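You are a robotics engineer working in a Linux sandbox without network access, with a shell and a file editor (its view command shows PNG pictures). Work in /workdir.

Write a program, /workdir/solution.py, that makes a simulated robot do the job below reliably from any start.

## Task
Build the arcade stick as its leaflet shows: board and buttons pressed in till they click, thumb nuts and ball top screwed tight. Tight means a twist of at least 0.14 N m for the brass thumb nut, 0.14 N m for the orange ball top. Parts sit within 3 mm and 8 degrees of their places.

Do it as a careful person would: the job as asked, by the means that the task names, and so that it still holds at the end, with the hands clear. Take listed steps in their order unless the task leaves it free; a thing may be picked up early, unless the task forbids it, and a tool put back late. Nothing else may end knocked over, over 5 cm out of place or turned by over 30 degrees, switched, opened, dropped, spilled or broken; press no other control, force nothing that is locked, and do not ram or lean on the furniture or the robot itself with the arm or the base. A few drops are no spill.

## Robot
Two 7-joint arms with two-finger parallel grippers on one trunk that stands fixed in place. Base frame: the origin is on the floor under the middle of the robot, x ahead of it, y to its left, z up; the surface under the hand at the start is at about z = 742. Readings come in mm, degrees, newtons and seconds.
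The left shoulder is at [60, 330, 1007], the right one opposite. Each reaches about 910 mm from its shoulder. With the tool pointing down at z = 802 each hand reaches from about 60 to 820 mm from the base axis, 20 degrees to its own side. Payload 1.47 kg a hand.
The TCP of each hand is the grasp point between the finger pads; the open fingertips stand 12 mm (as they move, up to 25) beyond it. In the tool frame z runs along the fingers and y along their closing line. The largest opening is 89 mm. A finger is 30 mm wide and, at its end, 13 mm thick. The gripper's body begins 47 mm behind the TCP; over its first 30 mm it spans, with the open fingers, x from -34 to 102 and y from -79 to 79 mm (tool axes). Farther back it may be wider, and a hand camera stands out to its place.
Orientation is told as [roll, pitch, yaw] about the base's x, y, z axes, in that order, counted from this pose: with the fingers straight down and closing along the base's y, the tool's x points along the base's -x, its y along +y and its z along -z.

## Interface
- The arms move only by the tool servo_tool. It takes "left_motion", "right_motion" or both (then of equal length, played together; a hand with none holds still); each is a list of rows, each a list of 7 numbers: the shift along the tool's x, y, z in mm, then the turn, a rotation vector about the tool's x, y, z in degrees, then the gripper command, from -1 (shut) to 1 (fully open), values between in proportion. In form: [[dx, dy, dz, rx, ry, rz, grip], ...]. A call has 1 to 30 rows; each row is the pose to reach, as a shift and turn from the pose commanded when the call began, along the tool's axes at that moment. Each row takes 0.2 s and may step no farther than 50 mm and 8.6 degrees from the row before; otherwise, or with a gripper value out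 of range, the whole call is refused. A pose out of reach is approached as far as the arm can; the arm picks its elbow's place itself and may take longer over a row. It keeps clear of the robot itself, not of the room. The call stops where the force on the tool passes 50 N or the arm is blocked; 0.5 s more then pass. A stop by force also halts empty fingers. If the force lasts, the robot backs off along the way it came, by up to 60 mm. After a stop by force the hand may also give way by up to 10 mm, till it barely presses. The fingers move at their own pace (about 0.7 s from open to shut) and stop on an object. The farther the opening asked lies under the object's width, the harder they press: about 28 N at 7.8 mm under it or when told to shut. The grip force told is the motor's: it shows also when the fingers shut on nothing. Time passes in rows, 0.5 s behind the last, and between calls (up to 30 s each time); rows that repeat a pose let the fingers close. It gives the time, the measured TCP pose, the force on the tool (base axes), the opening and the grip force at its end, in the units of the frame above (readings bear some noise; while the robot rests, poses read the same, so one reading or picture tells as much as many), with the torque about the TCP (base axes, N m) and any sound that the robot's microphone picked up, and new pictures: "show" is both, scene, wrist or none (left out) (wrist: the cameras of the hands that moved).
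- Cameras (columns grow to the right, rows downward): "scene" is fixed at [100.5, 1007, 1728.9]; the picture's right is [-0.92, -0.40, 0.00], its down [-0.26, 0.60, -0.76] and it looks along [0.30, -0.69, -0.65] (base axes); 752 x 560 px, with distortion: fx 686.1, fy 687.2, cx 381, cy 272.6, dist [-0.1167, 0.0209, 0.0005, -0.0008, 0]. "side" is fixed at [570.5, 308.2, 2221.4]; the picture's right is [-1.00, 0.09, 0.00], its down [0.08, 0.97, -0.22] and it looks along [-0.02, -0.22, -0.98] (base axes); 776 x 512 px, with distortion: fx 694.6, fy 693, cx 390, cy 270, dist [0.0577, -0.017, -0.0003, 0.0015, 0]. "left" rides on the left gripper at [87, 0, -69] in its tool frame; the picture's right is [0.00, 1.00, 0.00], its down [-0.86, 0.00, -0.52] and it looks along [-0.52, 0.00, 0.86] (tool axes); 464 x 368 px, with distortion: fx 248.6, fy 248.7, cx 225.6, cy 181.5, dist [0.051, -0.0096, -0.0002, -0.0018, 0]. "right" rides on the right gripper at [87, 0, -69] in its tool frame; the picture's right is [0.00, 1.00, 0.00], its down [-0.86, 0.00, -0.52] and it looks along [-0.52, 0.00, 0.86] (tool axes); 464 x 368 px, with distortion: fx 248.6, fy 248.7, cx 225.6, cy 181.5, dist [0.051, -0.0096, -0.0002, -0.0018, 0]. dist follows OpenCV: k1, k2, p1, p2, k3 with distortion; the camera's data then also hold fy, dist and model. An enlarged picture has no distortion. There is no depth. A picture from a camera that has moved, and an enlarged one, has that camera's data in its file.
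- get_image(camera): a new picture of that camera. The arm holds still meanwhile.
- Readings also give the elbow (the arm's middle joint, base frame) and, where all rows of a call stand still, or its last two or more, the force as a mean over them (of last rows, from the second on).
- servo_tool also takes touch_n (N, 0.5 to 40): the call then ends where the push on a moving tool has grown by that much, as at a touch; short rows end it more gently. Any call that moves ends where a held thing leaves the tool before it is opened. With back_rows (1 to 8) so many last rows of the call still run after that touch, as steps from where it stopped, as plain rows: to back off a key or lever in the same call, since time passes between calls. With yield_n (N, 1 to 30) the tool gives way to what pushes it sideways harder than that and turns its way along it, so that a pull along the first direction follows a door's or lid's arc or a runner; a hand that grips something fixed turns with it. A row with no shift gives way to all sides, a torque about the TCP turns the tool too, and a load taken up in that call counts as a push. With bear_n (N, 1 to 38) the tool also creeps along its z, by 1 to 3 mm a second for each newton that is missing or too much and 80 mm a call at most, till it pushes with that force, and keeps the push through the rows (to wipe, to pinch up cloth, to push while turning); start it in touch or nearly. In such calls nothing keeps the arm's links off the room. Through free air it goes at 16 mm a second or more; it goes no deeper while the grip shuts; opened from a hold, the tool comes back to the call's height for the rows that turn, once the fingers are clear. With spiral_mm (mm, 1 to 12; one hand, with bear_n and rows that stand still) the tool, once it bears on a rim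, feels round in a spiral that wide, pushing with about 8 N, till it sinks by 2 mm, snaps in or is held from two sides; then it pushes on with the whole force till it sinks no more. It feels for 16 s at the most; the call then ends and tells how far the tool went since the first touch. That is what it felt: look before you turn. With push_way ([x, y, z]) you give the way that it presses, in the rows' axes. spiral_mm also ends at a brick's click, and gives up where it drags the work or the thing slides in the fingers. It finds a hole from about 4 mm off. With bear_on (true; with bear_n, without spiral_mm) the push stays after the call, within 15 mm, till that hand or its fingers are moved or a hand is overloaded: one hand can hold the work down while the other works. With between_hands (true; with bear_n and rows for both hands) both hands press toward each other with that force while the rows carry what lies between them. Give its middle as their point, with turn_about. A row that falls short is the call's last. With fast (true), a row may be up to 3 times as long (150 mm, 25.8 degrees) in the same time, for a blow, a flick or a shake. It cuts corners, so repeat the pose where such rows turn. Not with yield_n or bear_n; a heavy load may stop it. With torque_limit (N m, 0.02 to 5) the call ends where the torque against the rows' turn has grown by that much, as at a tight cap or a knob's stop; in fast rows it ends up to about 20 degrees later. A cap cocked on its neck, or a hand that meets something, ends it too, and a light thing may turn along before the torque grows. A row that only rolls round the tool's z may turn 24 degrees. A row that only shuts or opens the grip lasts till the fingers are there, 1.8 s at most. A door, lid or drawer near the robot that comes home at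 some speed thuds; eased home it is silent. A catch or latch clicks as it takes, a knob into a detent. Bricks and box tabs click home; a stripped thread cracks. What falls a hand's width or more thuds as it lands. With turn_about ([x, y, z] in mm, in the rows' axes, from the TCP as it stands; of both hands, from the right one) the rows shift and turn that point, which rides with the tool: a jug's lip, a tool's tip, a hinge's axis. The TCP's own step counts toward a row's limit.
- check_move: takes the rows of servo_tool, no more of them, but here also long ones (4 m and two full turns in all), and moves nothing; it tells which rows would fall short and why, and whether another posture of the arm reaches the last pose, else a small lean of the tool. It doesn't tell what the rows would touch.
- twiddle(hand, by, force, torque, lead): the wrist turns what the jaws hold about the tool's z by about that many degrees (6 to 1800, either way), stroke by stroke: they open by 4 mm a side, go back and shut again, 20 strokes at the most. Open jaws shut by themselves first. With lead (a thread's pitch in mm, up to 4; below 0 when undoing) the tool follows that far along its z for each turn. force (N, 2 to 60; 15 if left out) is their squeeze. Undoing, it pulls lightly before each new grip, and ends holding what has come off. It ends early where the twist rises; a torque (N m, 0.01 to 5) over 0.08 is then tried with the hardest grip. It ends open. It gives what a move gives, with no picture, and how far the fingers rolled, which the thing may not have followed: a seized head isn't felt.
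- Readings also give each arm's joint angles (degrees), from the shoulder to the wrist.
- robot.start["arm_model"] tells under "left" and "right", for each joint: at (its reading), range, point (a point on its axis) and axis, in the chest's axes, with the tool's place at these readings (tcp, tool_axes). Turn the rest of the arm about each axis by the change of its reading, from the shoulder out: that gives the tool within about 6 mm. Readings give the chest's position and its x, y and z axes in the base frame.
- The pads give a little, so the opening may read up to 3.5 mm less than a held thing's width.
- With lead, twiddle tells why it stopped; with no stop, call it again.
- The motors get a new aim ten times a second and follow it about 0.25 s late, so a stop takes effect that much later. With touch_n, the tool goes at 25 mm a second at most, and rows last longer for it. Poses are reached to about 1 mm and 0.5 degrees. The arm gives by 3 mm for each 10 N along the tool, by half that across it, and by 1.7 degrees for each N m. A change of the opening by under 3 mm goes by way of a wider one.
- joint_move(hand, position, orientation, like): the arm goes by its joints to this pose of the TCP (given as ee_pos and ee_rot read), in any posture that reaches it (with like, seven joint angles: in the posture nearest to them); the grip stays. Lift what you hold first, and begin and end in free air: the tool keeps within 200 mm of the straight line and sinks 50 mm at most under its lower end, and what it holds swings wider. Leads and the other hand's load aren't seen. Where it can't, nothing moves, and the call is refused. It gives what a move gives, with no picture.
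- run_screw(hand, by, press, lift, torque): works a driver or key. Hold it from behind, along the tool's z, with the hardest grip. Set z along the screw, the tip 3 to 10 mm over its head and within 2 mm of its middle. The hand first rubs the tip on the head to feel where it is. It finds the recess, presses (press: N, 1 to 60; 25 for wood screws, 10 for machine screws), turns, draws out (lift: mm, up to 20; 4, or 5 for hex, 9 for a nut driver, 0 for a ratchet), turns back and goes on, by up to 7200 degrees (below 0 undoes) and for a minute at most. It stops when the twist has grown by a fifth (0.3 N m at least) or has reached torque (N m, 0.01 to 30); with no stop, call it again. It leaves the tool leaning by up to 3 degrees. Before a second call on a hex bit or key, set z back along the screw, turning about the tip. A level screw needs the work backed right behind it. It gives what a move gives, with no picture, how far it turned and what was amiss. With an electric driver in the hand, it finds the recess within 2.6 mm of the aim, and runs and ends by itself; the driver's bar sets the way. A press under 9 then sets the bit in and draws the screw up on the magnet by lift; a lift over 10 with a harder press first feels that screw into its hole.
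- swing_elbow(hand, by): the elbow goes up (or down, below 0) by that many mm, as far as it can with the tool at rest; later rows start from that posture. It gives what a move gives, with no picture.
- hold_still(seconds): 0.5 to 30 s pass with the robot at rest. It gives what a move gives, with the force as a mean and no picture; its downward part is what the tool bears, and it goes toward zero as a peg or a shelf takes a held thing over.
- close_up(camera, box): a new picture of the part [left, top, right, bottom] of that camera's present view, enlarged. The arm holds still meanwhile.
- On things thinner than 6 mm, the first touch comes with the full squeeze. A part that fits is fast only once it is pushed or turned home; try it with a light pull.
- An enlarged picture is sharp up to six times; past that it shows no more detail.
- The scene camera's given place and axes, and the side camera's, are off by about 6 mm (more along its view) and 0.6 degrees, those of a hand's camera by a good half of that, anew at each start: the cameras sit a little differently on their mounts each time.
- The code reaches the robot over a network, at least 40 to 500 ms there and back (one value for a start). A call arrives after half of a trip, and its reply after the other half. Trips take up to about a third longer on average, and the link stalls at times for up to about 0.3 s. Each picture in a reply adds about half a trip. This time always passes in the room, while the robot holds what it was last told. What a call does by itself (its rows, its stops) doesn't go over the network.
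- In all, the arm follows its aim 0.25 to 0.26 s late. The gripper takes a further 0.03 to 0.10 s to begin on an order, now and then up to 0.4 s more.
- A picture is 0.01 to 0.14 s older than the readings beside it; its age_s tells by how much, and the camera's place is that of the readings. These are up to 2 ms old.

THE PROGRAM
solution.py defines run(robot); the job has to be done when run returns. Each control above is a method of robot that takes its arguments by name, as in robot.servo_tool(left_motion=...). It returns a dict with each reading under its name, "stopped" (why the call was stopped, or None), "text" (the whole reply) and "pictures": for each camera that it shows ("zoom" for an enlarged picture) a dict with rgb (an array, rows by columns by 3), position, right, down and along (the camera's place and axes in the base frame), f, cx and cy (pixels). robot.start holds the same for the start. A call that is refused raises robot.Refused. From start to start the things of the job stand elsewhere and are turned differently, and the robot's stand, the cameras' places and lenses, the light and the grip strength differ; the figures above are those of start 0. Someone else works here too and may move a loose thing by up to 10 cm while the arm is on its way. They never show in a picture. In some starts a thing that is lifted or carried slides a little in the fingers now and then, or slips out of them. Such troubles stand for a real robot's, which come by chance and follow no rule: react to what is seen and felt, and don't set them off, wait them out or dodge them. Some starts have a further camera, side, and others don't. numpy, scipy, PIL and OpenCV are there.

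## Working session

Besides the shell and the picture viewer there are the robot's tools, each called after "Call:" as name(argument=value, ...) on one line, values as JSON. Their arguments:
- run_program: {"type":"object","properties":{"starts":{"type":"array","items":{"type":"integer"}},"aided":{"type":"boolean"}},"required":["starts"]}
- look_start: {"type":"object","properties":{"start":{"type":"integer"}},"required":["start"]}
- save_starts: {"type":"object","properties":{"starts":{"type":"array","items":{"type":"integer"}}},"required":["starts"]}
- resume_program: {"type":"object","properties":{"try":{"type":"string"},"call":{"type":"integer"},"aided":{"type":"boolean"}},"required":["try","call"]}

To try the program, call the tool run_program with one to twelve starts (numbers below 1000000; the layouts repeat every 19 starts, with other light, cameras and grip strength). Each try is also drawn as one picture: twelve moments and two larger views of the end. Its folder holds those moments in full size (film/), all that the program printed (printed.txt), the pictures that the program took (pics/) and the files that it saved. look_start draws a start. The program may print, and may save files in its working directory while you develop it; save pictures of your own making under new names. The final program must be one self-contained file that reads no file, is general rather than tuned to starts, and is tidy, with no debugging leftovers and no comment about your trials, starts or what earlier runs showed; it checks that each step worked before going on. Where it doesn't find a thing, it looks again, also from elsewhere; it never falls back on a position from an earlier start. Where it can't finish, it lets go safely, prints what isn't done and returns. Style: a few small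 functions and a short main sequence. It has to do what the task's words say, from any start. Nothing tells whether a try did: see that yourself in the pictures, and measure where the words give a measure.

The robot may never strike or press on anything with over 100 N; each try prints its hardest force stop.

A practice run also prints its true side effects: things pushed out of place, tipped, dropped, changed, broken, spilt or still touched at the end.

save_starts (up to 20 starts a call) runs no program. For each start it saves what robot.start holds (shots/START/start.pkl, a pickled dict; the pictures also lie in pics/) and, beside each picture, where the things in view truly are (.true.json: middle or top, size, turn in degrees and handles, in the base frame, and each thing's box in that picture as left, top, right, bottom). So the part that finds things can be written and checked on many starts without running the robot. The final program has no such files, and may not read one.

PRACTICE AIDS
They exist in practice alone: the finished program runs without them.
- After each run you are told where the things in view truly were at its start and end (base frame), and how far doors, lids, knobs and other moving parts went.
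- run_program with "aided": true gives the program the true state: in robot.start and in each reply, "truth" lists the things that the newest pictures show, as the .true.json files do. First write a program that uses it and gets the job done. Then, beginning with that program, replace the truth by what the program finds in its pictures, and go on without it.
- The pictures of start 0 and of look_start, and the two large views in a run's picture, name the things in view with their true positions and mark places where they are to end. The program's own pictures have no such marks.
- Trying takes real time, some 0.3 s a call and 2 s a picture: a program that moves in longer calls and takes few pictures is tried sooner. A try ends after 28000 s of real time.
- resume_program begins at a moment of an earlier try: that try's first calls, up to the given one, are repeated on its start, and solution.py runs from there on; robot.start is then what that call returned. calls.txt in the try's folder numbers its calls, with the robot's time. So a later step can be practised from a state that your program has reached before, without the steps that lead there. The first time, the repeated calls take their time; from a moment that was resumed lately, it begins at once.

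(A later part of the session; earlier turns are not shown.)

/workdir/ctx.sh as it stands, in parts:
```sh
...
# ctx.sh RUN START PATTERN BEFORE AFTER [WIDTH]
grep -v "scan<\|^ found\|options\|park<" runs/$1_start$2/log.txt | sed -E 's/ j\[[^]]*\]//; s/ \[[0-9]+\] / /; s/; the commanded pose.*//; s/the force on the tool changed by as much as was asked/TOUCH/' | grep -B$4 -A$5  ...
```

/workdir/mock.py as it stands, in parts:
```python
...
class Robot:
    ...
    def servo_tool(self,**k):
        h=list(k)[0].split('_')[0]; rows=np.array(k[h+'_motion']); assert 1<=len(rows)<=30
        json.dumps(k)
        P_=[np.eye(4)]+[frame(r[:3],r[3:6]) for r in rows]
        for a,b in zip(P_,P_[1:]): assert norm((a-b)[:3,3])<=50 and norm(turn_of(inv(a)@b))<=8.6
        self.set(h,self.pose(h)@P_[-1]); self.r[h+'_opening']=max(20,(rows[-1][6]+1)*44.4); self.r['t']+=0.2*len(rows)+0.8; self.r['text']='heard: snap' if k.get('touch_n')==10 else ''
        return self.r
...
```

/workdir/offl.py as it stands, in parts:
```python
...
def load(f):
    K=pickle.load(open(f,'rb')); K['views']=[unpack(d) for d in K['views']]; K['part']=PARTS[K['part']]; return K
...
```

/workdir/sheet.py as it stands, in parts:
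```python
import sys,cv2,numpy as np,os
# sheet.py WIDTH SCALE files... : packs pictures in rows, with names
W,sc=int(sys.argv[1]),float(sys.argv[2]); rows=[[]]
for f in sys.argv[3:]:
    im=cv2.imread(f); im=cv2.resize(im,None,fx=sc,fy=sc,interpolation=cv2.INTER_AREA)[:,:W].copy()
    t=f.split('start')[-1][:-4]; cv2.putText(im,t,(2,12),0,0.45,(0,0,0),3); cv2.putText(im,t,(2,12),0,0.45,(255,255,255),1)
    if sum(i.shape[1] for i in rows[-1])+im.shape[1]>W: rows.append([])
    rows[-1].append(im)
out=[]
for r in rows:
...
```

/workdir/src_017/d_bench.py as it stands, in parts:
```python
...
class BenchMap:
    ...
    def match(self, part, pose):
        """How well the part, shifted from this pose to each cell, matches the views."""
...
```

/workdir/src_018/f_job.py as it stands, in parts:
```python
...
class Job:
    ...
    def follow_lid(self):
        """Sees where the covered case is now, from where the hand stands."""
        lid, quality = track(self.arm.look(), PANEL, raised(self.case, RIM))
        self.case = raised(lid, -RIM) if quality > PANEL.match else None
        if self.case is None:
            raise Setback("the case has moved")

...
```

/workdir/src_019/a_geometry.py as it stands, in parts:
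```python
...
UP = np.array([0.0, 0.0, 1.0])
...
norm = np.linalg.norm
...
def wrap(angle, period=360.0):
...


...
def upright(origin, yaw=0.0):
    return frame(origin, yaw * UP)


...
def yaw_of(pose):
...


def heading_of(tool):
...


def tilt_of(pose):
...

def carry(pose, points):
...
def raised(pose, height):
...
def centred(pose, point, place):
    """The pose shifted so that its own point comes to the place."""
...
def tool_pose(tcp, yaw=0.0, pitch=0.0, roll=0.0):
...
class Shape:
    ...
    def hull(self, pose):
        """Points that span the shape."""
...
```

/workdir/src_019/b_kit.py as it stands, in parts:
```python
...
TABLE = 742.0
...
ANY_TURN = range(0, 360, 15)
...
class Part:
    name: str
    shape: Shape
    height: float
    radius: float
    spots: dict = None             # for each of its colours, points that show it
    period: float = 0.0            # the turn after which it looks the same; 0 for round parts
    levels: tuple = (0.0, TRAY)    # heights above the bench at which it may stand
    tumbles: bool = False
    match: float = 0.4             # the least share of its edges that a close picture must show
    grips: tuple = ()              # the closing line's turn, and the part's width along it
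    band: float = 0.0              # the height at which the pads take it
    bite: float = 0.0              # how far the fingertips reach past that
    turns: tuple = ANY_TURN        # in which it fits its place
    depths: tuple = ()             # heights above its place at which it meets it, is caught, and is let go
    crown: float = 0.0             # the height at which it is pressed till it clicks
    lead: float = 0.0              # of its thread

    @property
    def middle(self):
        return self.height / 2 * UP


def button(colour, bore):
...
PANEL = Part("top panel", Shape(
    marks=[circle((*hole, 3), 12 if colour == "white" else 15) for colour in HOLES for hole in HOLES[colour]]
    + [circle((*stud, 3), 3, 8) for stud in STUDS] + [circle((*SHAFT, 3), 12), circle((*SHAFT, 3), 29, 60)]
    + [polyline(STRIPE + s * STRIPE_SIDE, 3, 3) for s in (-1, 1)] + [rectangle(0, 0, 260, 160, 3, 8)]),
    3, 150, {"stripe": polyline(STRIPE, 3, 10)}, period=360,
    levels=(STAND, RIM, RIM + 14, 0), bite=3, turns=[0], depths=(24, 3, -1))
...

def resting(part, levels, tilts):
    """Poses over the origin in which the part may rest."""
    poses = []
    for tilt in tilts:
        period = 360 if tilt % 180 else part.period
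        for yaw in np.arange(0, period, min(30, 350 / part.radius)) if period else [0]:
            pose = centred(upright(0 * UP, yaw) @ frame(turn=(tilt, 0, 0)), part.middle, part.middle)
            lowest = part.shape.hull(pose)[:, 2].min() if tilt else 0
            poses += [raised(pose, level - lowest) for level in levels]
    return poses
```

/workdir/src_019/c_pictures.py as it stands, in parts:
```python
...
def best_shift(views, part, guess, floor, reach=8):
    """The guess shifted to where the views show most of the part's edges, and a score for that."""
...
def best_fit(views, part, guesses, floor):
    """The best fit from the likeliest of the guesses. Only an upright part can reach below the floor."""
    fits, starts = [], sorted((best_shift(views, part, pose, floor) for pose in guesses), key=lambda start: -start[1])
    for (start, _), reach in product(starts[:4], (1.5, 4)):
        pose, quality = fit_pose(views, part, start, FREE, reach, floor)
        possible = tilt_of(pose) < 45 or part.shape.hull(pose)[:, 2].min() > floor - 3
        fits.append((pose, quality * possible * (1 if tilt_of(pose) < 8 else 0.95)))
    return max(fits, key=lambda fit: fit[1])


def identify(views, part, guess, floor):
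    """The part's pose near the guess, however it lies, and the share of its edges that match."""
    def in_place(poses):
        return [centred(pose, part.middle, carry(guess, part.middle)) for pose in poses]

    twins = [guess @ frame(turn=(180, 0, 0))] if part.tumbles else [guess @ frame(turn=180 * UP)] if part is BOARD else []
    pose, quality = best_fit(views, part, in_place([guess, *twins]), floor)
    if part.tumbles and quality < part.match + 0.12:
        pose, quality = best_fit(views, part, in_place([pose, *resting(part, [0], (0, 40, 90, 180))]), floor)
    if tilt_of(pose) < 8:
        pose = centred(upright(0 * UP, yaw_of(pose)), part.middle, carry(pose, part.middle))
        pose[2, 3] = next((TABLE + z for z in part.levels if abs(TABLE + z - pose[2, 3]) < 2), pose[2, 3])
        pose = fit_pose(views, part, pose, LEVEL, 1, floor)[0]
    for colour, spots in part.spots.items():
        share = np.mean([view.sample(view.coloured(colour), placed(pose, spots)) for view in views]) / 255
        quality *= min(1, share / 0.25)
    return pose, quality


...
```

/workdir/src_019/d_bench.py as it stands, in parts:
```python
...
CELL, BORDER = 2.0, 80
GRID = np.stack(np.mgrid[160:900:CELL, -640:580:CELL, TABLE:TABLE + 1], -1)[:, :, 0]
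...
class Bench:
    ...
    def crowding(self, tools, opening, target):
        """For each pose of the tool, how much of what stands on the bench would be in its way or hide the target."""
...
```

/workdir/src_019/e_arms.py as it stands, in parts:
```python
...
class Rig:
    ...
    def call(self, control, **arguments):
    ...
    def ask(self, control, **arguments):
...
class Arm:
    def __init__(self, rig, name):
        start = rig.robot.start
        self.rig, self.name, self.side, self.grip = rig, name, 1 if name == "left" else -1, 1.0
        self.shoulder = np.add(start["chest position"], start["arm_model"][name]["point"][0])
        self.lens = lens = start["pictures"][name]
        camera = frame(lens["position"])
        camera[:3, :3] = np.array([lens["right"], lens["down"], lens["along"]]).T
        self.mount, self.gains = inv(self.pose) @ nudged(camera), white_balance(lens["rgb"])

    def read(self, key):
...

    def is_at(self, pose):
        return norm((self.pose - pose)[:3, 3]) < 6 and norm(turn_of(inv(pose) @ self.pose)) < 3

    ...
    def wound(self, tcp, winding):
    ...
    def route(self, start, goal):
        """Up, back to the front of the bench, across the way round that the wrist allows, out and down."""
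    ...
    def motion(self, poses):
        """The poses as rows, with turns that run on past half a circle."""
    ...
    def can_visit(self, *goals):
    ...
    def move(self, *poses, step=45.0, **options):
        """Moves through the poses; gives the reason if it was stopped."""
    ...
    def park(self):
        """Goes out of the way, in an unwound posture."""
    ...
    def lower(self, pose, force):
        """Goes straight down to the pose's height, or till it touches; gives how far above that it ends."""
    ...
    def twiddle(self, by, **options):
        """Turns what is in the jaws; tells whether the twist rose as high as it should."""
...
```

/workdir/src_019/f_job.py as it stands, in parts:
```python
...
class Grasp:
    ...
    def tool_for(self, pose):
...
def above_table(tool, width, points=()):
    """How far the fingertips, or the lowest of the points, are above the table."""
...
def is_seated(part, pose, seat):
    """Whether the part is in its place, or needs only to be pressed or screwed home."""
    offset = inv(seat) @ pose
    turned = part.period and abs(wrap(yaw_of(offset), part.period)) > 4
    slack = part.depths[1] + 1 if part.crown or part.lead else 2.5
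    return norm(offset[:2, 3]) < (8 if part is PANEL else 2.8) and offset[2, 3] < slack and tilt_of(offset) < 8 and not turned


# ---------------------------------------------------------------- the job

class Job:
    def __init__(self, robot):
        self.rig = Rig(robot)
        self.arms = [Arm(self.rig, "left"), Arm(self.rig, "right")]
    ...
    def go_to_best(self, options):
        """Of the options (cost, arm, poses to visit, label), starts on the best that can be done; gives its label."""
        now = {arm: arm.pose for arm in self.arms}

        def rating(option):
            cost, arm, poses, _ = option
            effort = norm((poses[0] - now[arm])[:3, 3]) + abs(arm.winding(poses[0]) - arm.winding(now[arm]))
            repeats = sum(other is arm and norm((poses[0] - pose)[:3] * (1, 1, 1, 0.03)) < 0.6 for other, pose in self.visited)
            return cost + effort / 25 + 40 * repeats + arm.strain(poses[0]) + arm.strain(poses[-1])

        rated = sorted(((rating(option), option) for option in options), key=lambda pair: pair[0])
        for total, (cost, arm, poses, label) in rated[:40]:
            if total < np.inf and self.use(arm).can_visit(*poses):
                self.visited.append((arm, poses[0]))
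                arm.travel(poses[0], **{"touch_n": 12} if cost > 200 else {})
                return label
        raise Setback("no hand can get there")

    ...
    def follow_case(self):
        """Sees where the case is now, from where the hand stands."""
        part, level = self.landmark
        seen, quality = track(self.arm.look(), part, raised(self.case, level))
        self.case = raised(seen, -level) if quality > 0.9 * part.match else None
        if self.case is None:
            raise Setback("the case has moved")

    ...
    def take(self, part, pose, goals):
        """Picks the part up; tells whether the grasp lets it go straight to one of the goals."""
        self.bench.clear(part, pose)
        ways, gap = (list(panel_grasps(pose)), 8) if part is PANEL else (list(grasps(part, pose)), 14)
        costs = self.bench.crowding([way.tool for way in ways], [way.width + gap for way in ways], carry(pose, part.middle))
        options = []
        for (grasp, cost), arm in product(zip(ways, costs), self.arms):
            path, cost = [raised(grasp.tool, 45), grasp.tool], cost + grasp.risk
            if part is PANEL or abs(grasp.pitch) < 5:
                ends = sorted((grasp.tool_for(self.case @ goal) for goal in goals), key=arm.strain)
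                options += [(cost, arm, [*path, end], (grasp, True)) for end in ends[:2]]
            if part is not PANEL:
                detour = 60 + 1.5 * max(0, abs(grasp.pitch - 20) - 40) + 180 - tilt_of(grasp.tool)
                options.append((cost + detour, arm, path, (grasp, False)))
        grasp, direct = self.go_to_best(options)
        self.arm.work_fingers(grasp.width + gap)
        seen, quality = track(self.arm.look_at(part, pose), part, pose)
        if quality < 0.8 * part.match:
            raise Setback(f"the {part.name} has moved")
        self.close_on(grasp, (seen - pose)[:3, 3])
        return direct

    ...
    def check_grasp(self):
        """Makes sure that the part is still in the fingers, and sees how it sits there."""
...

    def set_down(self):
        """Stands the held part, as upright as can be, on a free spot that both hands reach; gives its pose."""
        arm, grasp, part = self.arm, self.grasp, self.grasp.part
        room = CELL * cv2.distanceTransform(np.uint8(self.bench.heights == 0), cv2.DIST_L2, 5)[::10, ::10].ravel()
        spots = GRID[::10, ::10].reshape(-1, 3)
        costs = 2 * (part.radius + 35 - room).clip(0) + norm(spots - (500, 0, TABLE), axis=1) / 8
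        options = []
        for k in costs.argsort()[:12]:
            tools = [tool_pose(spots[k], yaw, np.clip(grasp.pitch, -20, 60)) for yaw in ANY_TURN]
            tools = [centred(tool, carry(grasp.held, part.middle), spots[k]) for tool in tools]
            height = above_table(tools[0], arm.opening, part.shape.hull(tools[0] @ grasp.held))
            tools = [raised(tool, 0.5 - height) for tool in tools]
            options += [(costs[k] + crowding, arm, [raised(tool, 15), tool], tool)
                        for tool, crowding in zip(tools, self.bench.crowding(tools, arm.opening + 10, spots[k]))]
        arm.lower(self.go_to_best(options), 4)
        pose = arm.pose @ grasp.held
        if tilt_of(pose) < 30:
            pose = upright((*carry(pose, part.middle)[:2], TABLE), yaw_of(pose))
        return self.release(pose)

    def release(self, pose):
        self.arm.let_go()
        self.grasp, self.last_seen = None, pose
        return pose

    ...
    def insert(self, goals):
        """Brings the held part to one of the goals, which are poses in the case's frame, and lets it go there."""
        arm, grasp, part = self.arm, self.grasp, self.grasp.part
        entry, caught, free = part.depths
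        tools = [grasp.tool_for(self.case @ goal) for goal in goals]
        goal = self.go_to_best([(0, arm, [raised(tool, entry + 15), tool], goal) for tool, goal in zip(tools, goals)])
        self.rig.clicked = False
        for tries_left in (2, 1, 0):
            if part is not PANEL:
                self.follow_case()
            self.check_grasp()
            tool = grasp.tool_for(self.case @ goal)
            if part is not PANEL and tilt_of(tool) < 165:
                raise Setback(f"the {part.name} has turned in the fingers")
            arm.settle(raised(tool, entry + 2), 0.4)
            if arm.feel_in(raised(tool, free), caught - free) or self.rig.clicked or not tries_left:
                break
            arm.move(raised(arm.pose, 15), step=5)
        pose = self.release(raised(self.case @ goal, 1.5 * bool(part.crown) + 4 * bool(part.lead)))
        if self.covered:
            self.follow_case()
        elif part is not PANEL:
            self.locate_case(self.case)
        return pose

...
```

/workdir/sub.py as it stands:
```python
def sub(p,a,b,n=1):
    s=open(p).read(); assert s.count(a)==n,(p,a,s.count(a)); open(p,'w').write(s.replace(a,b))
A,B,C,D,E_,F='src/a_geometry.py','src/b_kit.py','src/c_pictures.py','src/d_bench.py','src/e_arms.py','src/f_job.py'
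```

```bash
cd /workdir && awk '/STEP 17/{f=1} /STEP 18/{f=0} f' runs/019_start20/log.txt | grep -v "options\|travel<\|park<" | sed -E 's/; the commanded pose.*//; s/ j\[[^]]*\]//; s/ \[[0-9]+\] / /; s/the force on the tool changed by as much as was asked/TOUCH/; s/stopped in //' | cut -c1-235; grep -h "bear<feel" runs/019_start*/log.txt | sed -E 's/.*first touch: //' | cut -c1-110 | sort | head -40
```

```text
STEP 17 sleeve (-80, -4, 49) t2453 cpu 146
  k140_id_sleeve q 0.95 [421.67, 10.29, 742.0] yaw 0.0 tilt 0.0 moved [1.67, 0.29, -0.0]
    t2466 r work_fingers<take<mount<mount [421.6, 12.2, 824.9] [0.0, 0.3, -179.9] F[1.1, -0.1, -0.2] o26.5 
  k141_take_sleeve q 0.84 [421.85, 10.11, 742.0] yaw 0.0 tilt 0.0 moved [0.18, -0.18, 0.0]
    t2468 r settle<close_on<take [421.2, 9.9, 803.3] [-0.2, -0.2, -179.8] F[-0.4, -0.1, 0.2] o26.5 
    t2470 r lower<close_on<take [421.9, 8.7, 779.3] [-0.2, -0.2, -179.9] F[-0.1, 0.0, 0.6] o26.5 
    t2471 r work_fingers<close_on<take<mount [421.9, 8.8, 779.4] [-0.2, -0.2, -179.9] F[-0.3, 1.5, -0.3] o12.4 
    t2473 r close_on<take<mount [422.9, 7.8, 809.2] [-0.2, -0.2, -179.9] F[0.2, 0.0, 0.4] o12.4 
  k142_check_grasp_sleeve q 0.87 [421.03, 7.8, 771.8] yaw -180.0 tilt 0.0 moved [-1.82, -1.31, 0.0]
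      free q 0.90 [421.81, 8.05, 772.66] yaw -180.0 tilt 0.6 moved [-1.04, -1.05, 0.86]
  k143_follow_case_top q 0.65 [341.22, -183.59, 792.0] yaw -94.1 tilt 0.0 moved [0.38, -0.16, 0.0] in case [0.1, 0.4, 50.0]
  k144_check_grasp_sleeve q 0.90 [341.87, -102.38, 846.61] yaw -64.4 tilt 0.3 moved [0.02, 0.06, 0.0] in case [-81.1, -5.1, 104.6]
      free q 0.93 [341.33, -101.59, 847.57] yaw -64.5 tilt 0.5 moved [-0.52, 0.85, 0.96]
    t2481 r settle<insert<mount [341.6, -102.1, 872.3] [-0.2, -0.5, -63.9] F[0.0, 0.7, -0.4] o12.4 
    t2482 r settle<insert<mount [342.4, -101.8, 872.2] [-0.1, 0.3, -63.9] F[-0.6, 0.1, 0.0] o12.4 
    t2484 r lower<feel_in [342.8, -100.9, 857.9] [-0.1, 0.3, -63.9] F[-0.8, 0.4, -0.1] o12.4 row 7 (right hand): TOUCH
    t2485 r lower<feel_in [343.0, -101.6, 858.0] [-0.1, 0.3, -63.9] F[-0.7, -0.2, 0.5] o12.4 row 4 (right hand): TOUCH
    t2497 r bear<feel_in<insert<mount [341.5, -102.7, 827.6] [0.1, 0.3, -64.0] F[0.7, 0.9, 0.4] o11.8 the right tool went since the first touch: [-1.4, -1.8, -30.1] | row 6 (right hand): it sank and bears again, or is held from two sid
    t2498 r work_fingers<let_go<release<insert [341.5, -102.6, 827.5] [0.1, 0.3, -64.0] F[0.3, -0.4, -1.1] o21.8 
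    t2500 r let_go<release<insert [341.7, -102.8, 852.3] [0.2, 0.3, -64.0] F[-0.2, -0.6, -0.5] o21.2 
  k145_follow_case_top q 0.66 [341.34, -183.68, 792.0] yaw -94.0 tilt 0.0 moved [0.12, -0.08, -0.0] in case [0.1, 0.1, 50.0]
  k146_id_sleeve q 0.63 [342.2, -103.35, 794.56] yaw -64.1 tilt 0.0 moved [-0.71, 0.16, 3.56] in case [-80.2, -4.8, 52.6]
    t2513 r work_fingers<take<mount<mount [341.8, -104.0, 878.3] [-0.1, -0.3, -109.2] F[0.6, 0.6, -0.3] o26.3 
  k147_take_sleeve q 0.68 [342.15, -102.87, 794.56] yaw -64.1 tilt 0.0 moved [-0.05, 0.47, -0.0] in case [-80.7, -4.9, 52.6]
    t2515 r settle<close_on<take [343.6, -102.8, 854.6] [-0.1, 0.2, -109.2] F[-0.6, -0.7, -0.5] o26.3 
    t2516 r settle<close_on<take [341.7, -102.2, 854.5] [-0.1, 0.2, -108.7] F[-0.5, -0.1, 0.1] o26.3 
    t2519 r lower<close_on<take [341.6, -102.1, 833.5] [-0.1, 0.2, -108.7] F[0.2, 0.2, 0.0] o26.3 
    t2520 r work_fingers<close_on<take<mount [341.9, -102.2, 833.6] [-0.1, 0.2, -108.7] F[0.3, -0.3, -0.3] o12.4 
    t2521 r close_on<take<mount [341.2, -102.5, 862.7] [-0.1, 0.2, -108.7] F[0.1, 0.5, 0.2] o12.4 
  k148_check_grasp_sleeve q 0.47 [341.68, -101.43, 823.66] yaw -109.1 tilt 0.0 moved [0.23, 1.75, -0.0] in case [-82.1, -5.4, 81.7]
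      free q 0.58 [341.52, -102.26, 822.49] yaw -109.0 tilt 3.2 moved [0.07, 0.91, -1.17]
  k149_follow_case_top q 0.68 [341.19, -183.56, 792.0] yaw -94.0 tilt 0.0 moved [-0.15, 0.11, 0.0] in case [-0.1, -0.2, 50.0]
  k150_check_grasp_sleeve q 0.57 [342.18, -102.19, 846.56] yaw -34.4 tilt 0.1 moved [-0.91, 0.25, -0.0] in case [-81.2, -4.7, 104.6]
      free q 0.77 [341.2, -101.51, 849.42] yaw -34.4 tilt 3.1 moved [-1.89, 0.92, 2.86]
    t2528 r settle<insert<mount [348.0, -105.2, 873.1] [-0.9, 2.8, -33.6] F[-0.2, 0.4, 3.2] o12.4 
    t2529 r settle<insert<mount [348.5, -105.5, 872.8] [-0.7, 3.4, -33.6] F[-0.1, 0.0, 7.5] o12.4 
    t2530 r settle<insert<mount [348.5, -105.6, 872.8] [-0.5, 3.3, -33.6] F[0.4, -1.7, 10.5] o12.4 
    t2531 r settle<insert<mount [348.9, -105.6, 871.9] [-0.4, 2.4, -33.8] F[0.7, -2.5, 15.4] o12.4 
    t2532 r settle<insert<mount [349.2, -106.4, 869.1] [-0.4, 3.0, -33.9] F[3.3, -2.8, 13.5] o12.0 
    t2533 r lower<feel_in [349.1, -106.3, 868.6] [-0.5, 3.1, -33.8] F[0.5, 0.8, 0.0] o12.0 row 2 (right hand): TOUCH
    t2535 r lower<feel_in [349.9, -105.2, 868.2] [-0.4, 3.1, -33.8] F[-0.2, -0.4, 0.5] o12.0 row 4 (right hand): TOUCH
    t2538 r bear<feel_in<insert<mount [347.6, -105.1, 859.4] [-0.3, 3.6, -33.8] F[-0.8, -0.2, 0.9] o12.0 the right tool went since the first touch: [-2.1, 0.2, -8.4] | row 6 (right hand): it sank and bears again, or is held from two si
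    t2539 r insert<mount<mount [346.8, -105.0, 874.8] [-0.3, 3.7, -33.8] F[0.2, 0.1, -0.5] o12.0 
  k151_follow_case_top q 0.66 [341.08, -183.57, 792.0] yaw -94.1 tilt 0.0 moved [-0.12, -0.01, 0.0] in case [0.0, -0.1, 50.0]
  k152_check_grasp_sleeve q 0.28 [342.35, -102.29, 838.89] yaw -34.2 tilt 0.7 moved [0.25, -0.07, -0.0] in case [-81.2, -4.5, 96.9]
      free q 0.71 [340.25, -101.24, 840.91] yaw -34.1 tilt 13.1 moved [-1.86, 0.98, 2.01]
    t2542 r settle<insert<mount [343.3, -102.0, 870.7] [0.4, -9.4, -33.9] F[0.5, -0.5, -0.2] o12.0 
    t2543 r settle<insert<mount [342.8, -103.6, 869.2] [0.0, -9.5, -33.8] F[-0.3, 0.9, 2.3] o12.0 
    t2544 r settle<insert<mount [342.8, -103.8, 869.2] [0.4, -9.4, -33.9] F[-1.3, -0.1, 3.6] o12.0 
    t2545 r settle<insert<mount [342.9, -103.7, 869.1] [0.4, -9.4, -34.0] F[-0.1, -1.2, 5.1] o12.0 
    t2546 r settle<insert<mount [342.9, -102.6, 869.0] [0.0, -9.7, -33.5] F[0.0, -3.5, 8.0] o12.0 
    t2547 r lower<feel_in [342.8, -102.5, 869.1] [-0.1, -9.5, -33.4] F[-0.5, -0.5, 2.4] o12.0 row 3 (right hand): TOUCH
    t2548 r lower<feel_in [342.7, -102.3, 869.1] [0.0, -9.6, -33.4] F[-0.6, 0.6, -0.2] o12.0 row 3 (right hand): TOUCH
    t2556 r bear<feel_in<insert<mount [338.3, -100.5, 829.6] [-0.1, -11.9, -33.7] F[1.2, 0.6, 0.3] o12.0 the right tool went since the first touch: [-4.3, 1.6, -39.7] | row 6 (right hand): it sank and bears again, or is held from two s
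    t2558 r work_fingers<let_go<release<insert [338.2, -100.6, 829.4] [-0.2, -11.9, -33.7] F[0.5, 0.5, -0.4] o22.4 
    t2559 r let_go<release<insert [338.1, -99.9, 854.6] [-0.1, -11.9, -33.7] F[-0.1, 0.6, -0.1] o22.4 
  k153_follow_case_top q 0.64 [340.87, -183.11, 792.0] yaw -94.1 tilt 0.0 moved [-0.21, 0.46, -0.0] in case [-0.4, -0.2, 50.0]
  k154_id_sleeve q 0.85 [342.99, -103.7, 791.01] yaw -34.1 tilt 0.0 moved [0.26, -0.22, 0.01] in case [-79.4, -3.5, 49.0]
DONE sleeve case [340.87, -183.11, 742.0] yaw -94.1 tilt 0.0
[-0.2, 1.2, -9.9] | stopped in row 6 (left hand): it sank and bears again, or is held from two sides; the comm
[-0.2, 3.2, -29.9] | stopped in row 6 (left hand): it sank and bears again, or is held from two sides; the com
[-0.3, 1.2, -6.7] | stopped in row 6 (left hand): it sank and bears again, or is held from two sides; the comm
[-0.4, 2.6, -0.2] | stopped in row 6 (left hand): it sank and bears again, or is held from two sides; the comm
[-0.5, 1.1, -6.8] | stopped in row 6 (left hand): it sank and bears again, or is held from two sides; the comm
[-0.8, -0.2, -3.6] | stopped in row 6 (right hand): it sank and bears again, or is held from two sides; the co
[-0.8, -0.5, -9.8] | stopped in row 6 (right hand): it sank and bears again, or is held from two sides; the co
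[-0.8, 1.0, -0.5] | stopped in row 6 (left hand): it sank and bears again, or is held from two sides; the comm
[-0.8, 1.1, -6.5] | stopped in row 6 (left hand): it sank and bears again, or is held from two sides; the comm
[-1.0, 0.8, -7.0] | stopped in row 6 (left hand): it sank and bears again, or is held from two sides; the comm
[-1.1, -0.6, 0.1]
[-1.2, 1.9, -7.5] | stopped in row 6 (left hand): it sank and bears again, or is held from two sides; the comm
[-1.4, -1.8, -30.1] | stopped in row 6 (right hand): it sank and bears again, or is held from two sides; the c
[-1.4, 1.9, 0.3] | stopped in row 6 (left hand): it sank and bears again, or is held from two sides; the comma
[-1.6, 0.1, -6.9] | stopped in row 6 (right hand): it sank and bears again, or is held from two sides; the com
[-2.1, 0.2, -8.4] | stopped in row 6 (right hand): it sank and bears again, or is held from two sides; the com
[-2.4, 3.3, -23.5] | stopped in row 6 (left hand): it sank and bears again, or is held from two sides; the com
[-4.3, 1.6, -39.7] | stopped in row 6 (right hand): it sank and bears again, or is held from two sides; the co
[0.0, 3.8, -22.9] | stopped in row 6 (left hand): it sank and bears again, or is held from two sides; the comm
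[0.8, -0.8, -14.6] | stopped in row 6 (left hand): it sank and bears again, or is held from two sides; the com
[1.2, -0.7, 0.0]
[1.3, 1.2, 0.0]
[2.2, 2.4, -30.0] | stopped in row 6 (left hand): it sank and bears again, or is held from two sides; the comm
```

```bash
cd /workdir && python3 sheet.py 1860 1.0 runs/019_start20/k146_id_sleeve.jpg runs/019_start20/k154_id_sleeve.jpg runs/019_start20/k148_check_grasp_sleeve.jpg runs/019_start20/k150_check_grasp_sleeve.jpg runs/019_start20/k152_check_grasp_sleeve.jpg; grep -h "id_sleeve.*in case" runs/01[89]_start*/log.txt | sed -E 's/.* q ([0-9.]+) .*in case/\1/' | tr '\n' ' '; echo; grep -h "id_dust.*in case" runs/01[89]_start*/log.txt | sed -E 's/.* q ([0-9.]+) .*in case/\1/' | tr '\n' ' '
```

```text
0.90 [-80.1, -4.3, 49.2] 0.89 [-80.0, -3.5, 49.4] 0.88 [-80.1, -3.9, 49.5] 0.62 [-79.8, -2.6, 53.1] 0.63 [-80.9, -2.9, 52.9] 0.73 [-80.8, -2.6, 50.5] 0.86 [-80.1, -4.6, 49.3] 0.88 [-79.2, -3.8, 49.7] 0.85 [-80.2, -4.2, 49.7] 0.87 [-80.4, -3.6, 49.5] 0.88 [-78.9, -2.8, 48.9] 0.91 [-80.5, -3.1, 49.1] 0.90 [-80.5, -3.6, 49.5] 0.89 [-79.5, -4.6, 48.9] 0.63 [-80.2, -4.8, 52.6] 0.85 [-79.4, -3.5, 49.0] 0.89 [-79.3, -4.3, 49.6] 0.87 [-79.6, -4.1, 49.9] 0.93 [-79.5, -4.0, 49.6] 0.84 [-80.3, -4.4, 49.2] 0.88 [-80.2, -4.1, 49.3] 0.85 [-79.0, -3.3, 49.9] 0.88 [-80.5, -3.2, 49.7] 0.84 [-78.4, -3.2, 49.3] 0.74 [-80.7, -0.8, 49.8] 0.90 [-80.5, -3.5, 49.1] 0.92 [-80.4, -3.5, 49.2] 
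0.70 [-80.0, -4.1, 52.6] 0.67 [-80.6, -2.7, 52.3] 0.69 [-79.8, -4.2, 53.2] 0.63 [-79.5, -4.1, 52.8] 0.65 [-78.8, -3.3, 52.3] 0.62 [-80.8, -5.1, 52.6] 0.00 [-81.8, -4.1, 50.3] 0.00 [-111.1, -73.2, 47.7] 0.72 [-80.8, -4.4, 52.3] 0.66 [-80.3, -2.2, 52.2] 0.71 [-80.5, -4.1, 52.4] 0.63 [-81.1, -3.9, 52.2] 0.70 [-81.0, -3.9, 52.4] 0.66 [-79.6, -3.5, 52.4] 0.69 [-80.5, -4.0, 52.9] 0.70 [-80.1, -5.1, 53.1] 0.72 [-80.0, -4.8, 52.2] 0.64 [-80.4, -2.8, 52.2] 0.67 [-79.3, -2.9, 52.8] 0.62 [-78.6, -3.1, 53.3] 0.70 [-80.5, -4.9, 52.9] 0.74 [-78.3, -2.3, 52.2] 0.71 [-80.1, -3.8, 52.6] 0.71 [-81.6, -3.2, 52.7] 
```

View /workdir/v/a.png

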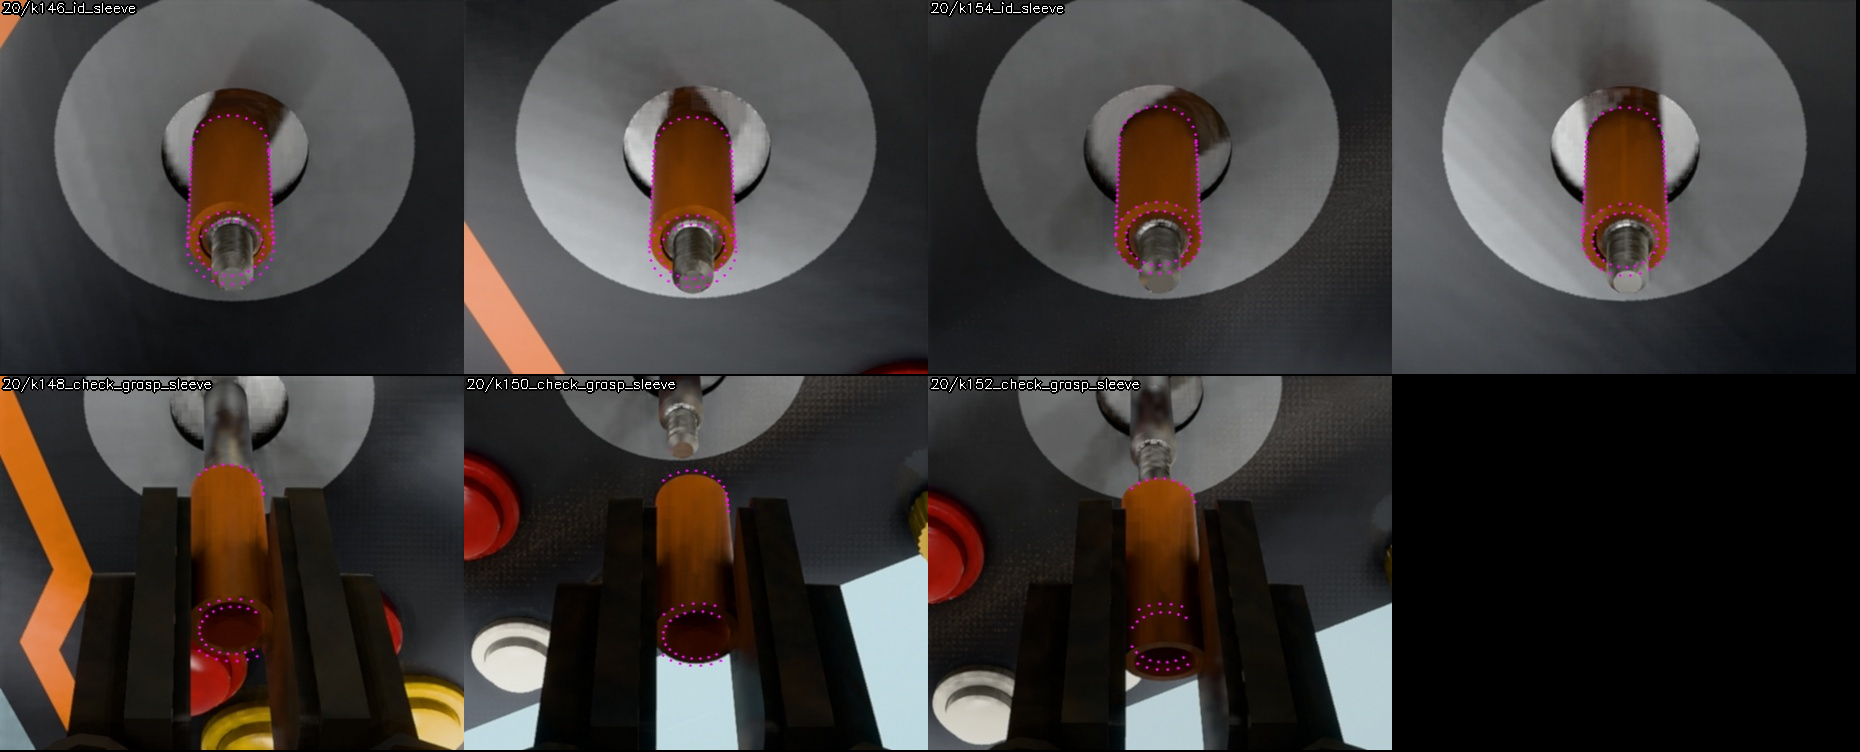

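```bash
cd /workdir && python3 - <<'E'
exec(open('sub.py').read())
sub(C,'''    fits, starts = [], sorted((best_shift(views, part, pose, floor) for pose in guesses), key=lambda start: -start[1])
    for (start, _), reach in product(starts[:4], (1.5, 4)):
''','''    fits, shifted = [], sorted((best_shift(views, part, pose, floor) for pose in guesses), key=lambda pair: -pair[1])
    for start, reach in product([guesses[0]] + [pose for pose, _ in shifted[:4]], (1.5, 4)):
''')
E
ls runs/019_start*/k*_id_*.pkl | wc -l; cat > ti.py <<'E'
exec(open('offl.py').read())
import random
fs=sorted(glob.glob('runs/01[89]_start*/k*_id_%s*.pkl'%sys.argv[1])); random.seed(1); random.shuffle(fs); n=0; T=0
for f in fs[:int(sys.argv[2])]:
    K=load(f)
    if K['part'] is PANEL: continue
    t=time.time(); pose,q=identify(K['views'],K['part'],K['guess'],K['floor']); T+=time.time()-t; n+=1
    d=carry(pose,K['part'].middle)-carry(K['pose'],K['part'].middle)
    if max(q,K['q'])>=K['part'].match and (norm(d)>1 or abs(tilt_of(pose)-tilt_of(K['pose']))>5 or min(q,K['q'])<K['part'].match): print(f[5:],f"{K['q']:.2f}>{q:.2f}",d,round(tilt_of(K['pose'])),round(tilt_of(pose)))
print(n,T/n)
E
python3 ti.py sleeve 80 & python3 ti.py "" 250; wait
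```

```text
600
019_start20/k146_id_sleeve.pkl 0.63>0.88 [ 0.01  0.06 -2.74] 0 0
019_start34/k140_id_sleeve.pkl 0.74>0.76 [-0.4   0.03  1.96] 0 0
018_start14/k157_id_sleeve.pkl 0.63>0.82 [ 0.03 -0.04 -3.48] 0 0
55 0.7447462472048673
018_start4/k146_id_dust.pkl 0.00>0.67 [-0.16 -0.91  2.39] 0 0
233 1.290327794562082
```

```bash
cd /workdir && python3 - <<'E'
exec(open('sub.py').read())
sub(F,'if part.crown or part.lead else 2.5','if part.crown or part.lead else max(2.5, part.depths[1] / 4)')
sub(F,'''            if part is not PANEL:
                self.follow_case()
            self.check_grasp()''','''            if self.covered:
                self.follow_case()
            self.check_grasp()''')
sub(F,'"""Sees where the case is now, from where the hand stands."""','"""Sees where the covered case is now, from where the hand stands."""')
E
sed -n '/def can_visit/,/def settle/p' src/e_arms.py; grep -n "is_twisted" src/*.py; grep -h "park<" runs/019_start*/log.txt | grep -c . ; grep -c joint_move runs/019_start20/calls.txt; grep -m3 -n "twiddle" runs/019_start20/calls.txt | cut -c1-200
```

```text
    def can_visit(self, *goals):
        poses = sum((self.route(a, b) for a, b in zip([self.pose, *goals], goals)), [])
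        return "every row is in reach" in self.rig.ask("check_move", **self.motion(poses))["text"]

    # Moving

    def play(self, poses, **options):
        return self.rig.call("servo_tool", **self.motion(poses), **options)["stopped"]

    def move(self, *poses, step=45.0, **options):
        """Moves through the poses; gives the reason if it was stopped."""
        while poses:
            path = glide(self.pose, poses, step)
            path, poses = path[:20], path[20:]
            stopped = self.play(path if poses else path + path[-1:], **options)
            if stopped:
                return stopped

    def travel(self, goal, **options):
        *across, goal = self.route(self.pose, goal)
        stopped = self.move(*across, *glide(across[-1], [goal], 20), **options)
        stopped = stopped or (not self.is_at(goal) and self.move(goal, touch_n=10))
        if stopped or not self.is_at(goal):
            raise Setback(f"the {self.name} hand didn't get there: {stopped or 'out of reach'}")

    def park(self):
        """Goes out of the way, in an unwound posture."""
        pose = self.wound(self.shoulder + (290, self.side * 190, 0), 70)
        if not self.is_at(pose):
            self.move(*self.route(self.pose, pose))
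        if not self.is_at(pose) or self.is_twisted:
            self.move(raised(self.pose, pose[2, 3] - self.pose[2, 3]))
            self.rig.call("joint_move", hand=self.name, position=pose[:3, 3].tolist(),
                          orientation=[0, 0, wrap(heading_of(pose))], like=[-30 + 10 * self.side, -25, 0, 135, 0, 70, -110])

    def settle(self, pose, tolerance):
src/e_arms.py:57:    def is_twisted(self):
src/e_arms.py:138:        if not self.is_at(pose) or self.is_twisted:
src/f_job.py:347:            if arm.is_twisted:
344
2
249:249 513.4 s twiddle
250:250 580.9 s twiddle
251:251 604.6 s twiddle
```

```bash
cd /workdir && python3 - <<'E'
exec(open('sub.py').read())
sub(E_,'''    def can_visit(self, *goals):
        poses = sum((self.route(a, b) for a, b in zip([self.pose, *goals], goals)), [])
        return "every row is in reach" in self.rig.ask("check_move", **self.motion(poses))["text"]
''','''    def can_visit(self, goals, may_unwind):
        """Whether the hand gets to the goals in turn, if need be after the arm has taken another posture."""
        poses = sum((self.route(a, b) for a, b in zip([self.pose, *goals], goals)), [])
        text = self.rig.ask("check_move", **self.motion(poses))["text"]
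        if may_unwind and "another posture" in text and not self.is_parked:
            self.park()
            return self.can_visit(goals, False)
        return "every row is in reach" in text
''')
sub(E_,'''        pose = self.wound(self.shoulder + (290, self.side * 190, 0), 70)
        if not self.is_at(pose):
            self.move(*self.route(self.pose, pose))
        if not self.is_at(pose) or self.is_twisted:
            self.move(raised(self.pose, pose[2, 3] - self.pose[2, 3]))
            self.rig.call("joint_move", hand=self.name, position=pose[:3, 3].tolist(),
                          orientation=[0, 0, wrap(heading_of(pose))], like=[-30 + 10 * self.side, -25, 0, 135, 0, 70, -110])
''','''        if not self.is_at(self.rest):
            self.move(*self.route(self.pose, self.rest))
        if not self.is_at(self.rest):
            self.move(raised(self.pose, self.rest[2, 3] - self.pose[2, 3]))
        if not self.is_parked:
            self.rig.call("joint_move", hand=self.name, position=self.rest[:3, 3].tolist(),
                          orientation=[0, 0, heading_of(self.rest)], like=[10 * self.side - 30, -25, 0, 135, 0, 70, -110])
''')
sub(E_,'''        self.lens = lens = start["pictures"][name]
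''','''        self.rest = self.wound(self.shoulder + (290, self.side * 190, 0), 70)
        self.lens = lens = start["pictures"][name]
''')
sub(E_,'''    def is_at(self, pose):''','''    @property
    def is_parked(self):
        return self.is_at(self.rest) and all(abs(self.read("joint angles")[[2, 4]]) < 25)

    def is_at(self, pose):''')
sub(F,'''        now = {arm: arm.pose for arm in self.arms}
''','''        now, may_unwind = {arm: arm.pose for arm in self.arms}, not self.grasp or self.grasp.part is not PANEL
''')
sub(F,'can_visit(*poses)','can_visit(poses, may_unwind)')
sub(F,'if cost > 200 else {})','if cost >= CROWDED else {})')
sub(F,'''# ---------------------------------------------------------------- the job
''','''# ---------------------------------------------------------------- the job

CROWDED = 200              # from this cost on, the hand feels its way

''')
s=open(F).read(); a=s.index('    def set_down(self):'); b=s.index('    def release(self, pose):')
s=s[:a]+'''    def free_spots(self):
        """Poses of the tool, with costs, that stand the held part as upright as can be where both hands reach it."""
        opening, grasp, part = self.arm.opening, self.grasp, self.grasp.part
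        room = CELL * cv2.distanceTransform(np.uint8(self.bench.heights == 0), cv2.DIST_L2, 5)[::10, ::10].ravel()
        spots = GRID[::10, ::10].reshape(-1, 3)
        costs = 2 * (part.radius + 35 - room).clip(0) + norm(spots - (500, 0, TABLE), axis=1) / 8
        for k in costs.argsort()[:12]:
            tools = [tool_pose(spots[k], yaw, np.clip(grasp.pitch, -20, 60)) for yaw in ANY_TURN]
            tools = [centred(tool, carry(grasp.held, part.middle), spots[k]) for tool in tools]
            height = above_table(tools[0], opening, part.shape.hull(tools[0] @ grasp.held))
            tools = [raised(tool, 0.5 - height) for tool in tools]
            yield from zip(costs[k] + self.bench.crowding(tools, opening + 10, spots[k]), tools)

    def set_down(self):
        """Stands the held part on a free spot, or lays the panel back where it was; gives its pose."""
        arm, grasp, part = self.arm, self.grasp, self.grasp.part
        spots = [(CROWDED, grasp.tool_for(self.last_seen))] if part is PANEL else self.free_spots()
        arm.lower(self.go_to_best([(cost, arm, [raised(tool, 15), tool], tool) for cost, tool in spots]), 4)
        pose = arm.pose @ grasp.held
        return self.release(levelled(part, pose) if tilt_of(pose) < 30 else pose)

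'''+s[b:]
open(F,'w').write(s)
sub(B,'''def resting(part, levels, tilts):''','''def levelled(part, pose):
    return centred(upright(0 * UP, yaw_of(pose)), part.middle, carry(pose, part.middle))


def resting(part, levels, tilts):''')
sub(C,'pose = centred(upright(0 * UP, yaw_of(pose)), part.middle, carry(pose, part.middle))','pose = levelled(part, pose)')
E
cat > solution.py <<'E'
import re, numpy as np
def run(robot):
    def nut():
        r=robot.get_image(camera='right'); T=r.get('truth',[])
        T=T['things'] if isinstance(T,dict) else T
        return [(round(t['yaw'],1),round(t['centre'][2],2)) for t in T if 'nut' in t['name'] and abs(t['centre'][0]-417)<8 and abs(t['centre'][1]+70)<8]
    def short(r): return ' | '.join(l for l in r['text'].split('\n') if re.match('fingers|strokes|stopped|heard',l)).replace('the twist at the wrist ','')[:130]
    print(nut())
    for f in (20,20,20,20,32,32,32,32,60,60,60,60):
        r=robot.twiddle(hand='right',by=180,force=f,torque=0.2); print(f,short(r),r['right_ee_pos'],r['right_ee_rot'][2],nut())
    for step in (0.5,1,2):
        robot.servo_tool(right_motion=[[0,0,0,0,0,-20*k,-0.25] for k in (1,2)])
        r=robot.servo_tool(right_motion=[[0,0,0,0,0,0,-1]]); y=r['right_ee_rot'][2]; print('grip',r['right_grip_force'],r['right_ft_torque'])
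        r=robot.servo_tool(right_motion=[[0,0,0,0,0,step*k,-1] for k in range(1,31)],torque_limit=0.17)
        print(step,short(r),round(r['right_ee_rot'][2]-y,1),r['right_ft_torque'],nut())
        r=robot.servo_tool(right_motion=[[0,0,0,0,0,0,-0.25]])
    r=robot.servo_tool(right_motion=[[0,0,0,0,0,0,-1]])
    for k in range(8):
        r=robot.servo_tool(right_motion=[[0,0,0,0,0,3,-1]]); print(r['right_ee_rot'][2],r['right_ft_torque'][2],short(r),end='; ')
    print(nut())
    r=robot.servo_tool(right_motion=[[0,0,0,0,0,0,-0.25]]); r=robot.servo_tool(right_motion=[[0,0,0,0,0,0,-1]])
    for k in range(8):
        r=robot.servo_tool(right_motion=[[0,0,0,0,0,-2,-1]]); print(r['right_ee_rot'][2],r['right_ft_torque'][2],short(r),end='; ')
    print(nut())
E
```

```text
(no output)
```

Call:
resume_program(try="019_start20", call=251, aided=true)

```text
start 20: the program ran to its end; ended at 534 s after 61 calls; force stops 0; side effects: none; picture: runs/020_start20/film.png
truly, at the start (base frame, mm): arcade stick case middle [342.0, -184.0, 775.0], turned -94.0 degrees; lever unit middle [483.0, -36.0, 783.0], turned -85.0 degrees; top panel middle [305.0, 109.0, 763.0], turned -85.0 degrees; orange shaft sleeve middle [422.0, 10.0, 757.0], turned -39.0 degrees; black dust washer middle [525.0, 148.0, 763.0], turned 90.0 degrees; green encoder board middle [517.0, 62.0, 766.0], turned -90.0 degrees; brass thumb nut middle [350.0, 315.0, 748.0], turned 138.0 degrees; brass thumb nut middle [560.0, 327.0, 748.0], turned -42.0 degrees; brass thumb nut middle [599.0, 243.0, 748.0], turned -108.0 degrees; brass thumb nut middle [511.0, -109.0, 748.0], turned 28.0 degrees; red arcade button middle [538.0, -197.0, 759.0], turned -152.0 degrees; red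 arcade button middle [545.0, -264.0, 759.0], turned 100.0 degrees; yellow arcade button middle [464.0, -111.0, 759.0], turned 90.0 degrees; yellow arcade button middle [450.0, -439.0, 759.0], turned 61.0 degrees; green arcade button middle [389.0, -380.0, 759.0], turned -67.0 degrees; green arcade button middle [585.0, -54.0, 759.0], turned -59.0 degrees
truly, at the end (base frame, mm): arcade stick case middle [341.0, -184.0, 775.0], turned -93.0 degrees; lever unit middle [342.0, -104.0, 790.0], turned -4.0 degrees; top panel middle [342.0, -185.0, 793.0], turned -93.0 degrees; orange shaft sleeve middle [422.0, 10.0, 757.0], turned -39.0 degrees; black dust washer middle [528.0, 136.0, 763.0], turned 86.0 degrees; green encoder board middle [338.0, -195.0, 753.0], turned 77.0 degrees; brass thumb nut middle [350.0, 315.0, 748.0], turned 138.0 degrees; brass thumb nut middle [560.0, 327.0, 748.0], turned -42.0 degrees; brass thumb nut middle [599.0, 243.0, 748.0], turned -108.0 degrees; brass thumb nut middle [511.0, -109.0, 748.0], turned 28.0 degrees; red arcade button middle [538.0, -197.0, 759.0], turned -152.0 degrees; red arcade button middle [545.0, -264.0, 759.0], turned 100.0 degrees; yellow arcade button middle [464.0, -111.0, 759.0], turned 90.0 degrees; yellow arcade button middle [450.0, -439.0, 759.0], turned 61.0 degrees; green arcade button middle [389.0, -380.0, 759.0], turned -67.0 degrees; green arcade button middle [585.0, -54.0, 759.0], turned -59.0 degrees
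[]
20 fingers rolled: 0.0 | strokes: 0 | stopped: the jaws are shut, and hold nothing [424.7, -76.5, 844.1] -137.2 []
20 fingers rolled: 0.0 | strokes: 0 | stopped: the jaws are shut, and hold nothing [424.7, -76.5, 844.0] -137.2 []
20 fingers rolled: 0.0 | strokes: 0 | stopped: the jaws are shut, and hold nothing [424.7, -76.5, 844.0] -137.2 []
20 fingers rolled: 0.0 | strokes: 0 | stopped: the jaws are shut, and hold nothing [424.7, -76.5, 844.0] -137.2 []
32 fingers rolled: 0.0 | strokes: 0 | stopped: the jaws are shut, and hold nothing [424.7, -76.5, 844.0] -137.2 []
32 fingers rolled: 0.0 | strokes: 0 | stopped: the jaws are shut, and hold nothing [424.7, -76.5, 844.0] -137.2 []
32 fingers rolled: 0.0 | strokes: 0 | stopped: the jaws are shut, and hold nothing [424.7, -76.5, 844.1] -137.2 []
32 fingers rolled: 0.0 | strokes: 0 | stopped: the jaws are shut, and hold nothing [424.7, -76.5, 844.0] -137.2 []
60 fingers rolled: 0.0 | strokes: 0 | stopped: the jaws are shut, and hold nothing [424.7, -76.5, 844.0] -137.2 []
60 fingers rolled: 0.0 | strokes: 0 | stopped: the jaws are shut, and hold nothing [424.7, -76.5, 844.1] -137.2 []
60 fingers rolled: 0.0 | strokes: 0 | stopped: the jaws are shut, and hold nothing [424.7, -76.5, 844.0] -137.2 []
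60 fingers rolled: 0.0 | strokes: 0 | stopped: the jaws are shut, and hold nothing [424.7, -76.5, 844.0] -137.2 []
grip 17.4 [-0.01, 0.01, 0.0]
0.5  -14.7 [-0.06, 0.01, -0.01] []
grip 17.9 [0.04, 0.02, 0.02]
1  -30.2 [-0.01, -0.04, -0.01] []
grip 17.6 [0.02, -0.01, -0.02]
2  -60.1 [0.0, -0.02, 0.0] []
-125.2 -0.03 ; -128.3 0.04 ; -131.5 0.0 ; -134.3 -0.03 ; -137.1 0.0 ; -140.4 0.02 ; -143.2 0.01 ; -146.3 -0.01 ; []
-144.3 -0.01 ; -142.5 0.03 ; -140.5 0.02 ; -138.6 -0.01 ; -136.2 -0.02 ; -134.3 0.02 ; -132.3 -0.03 ; -130.4 0.03 ; []
```

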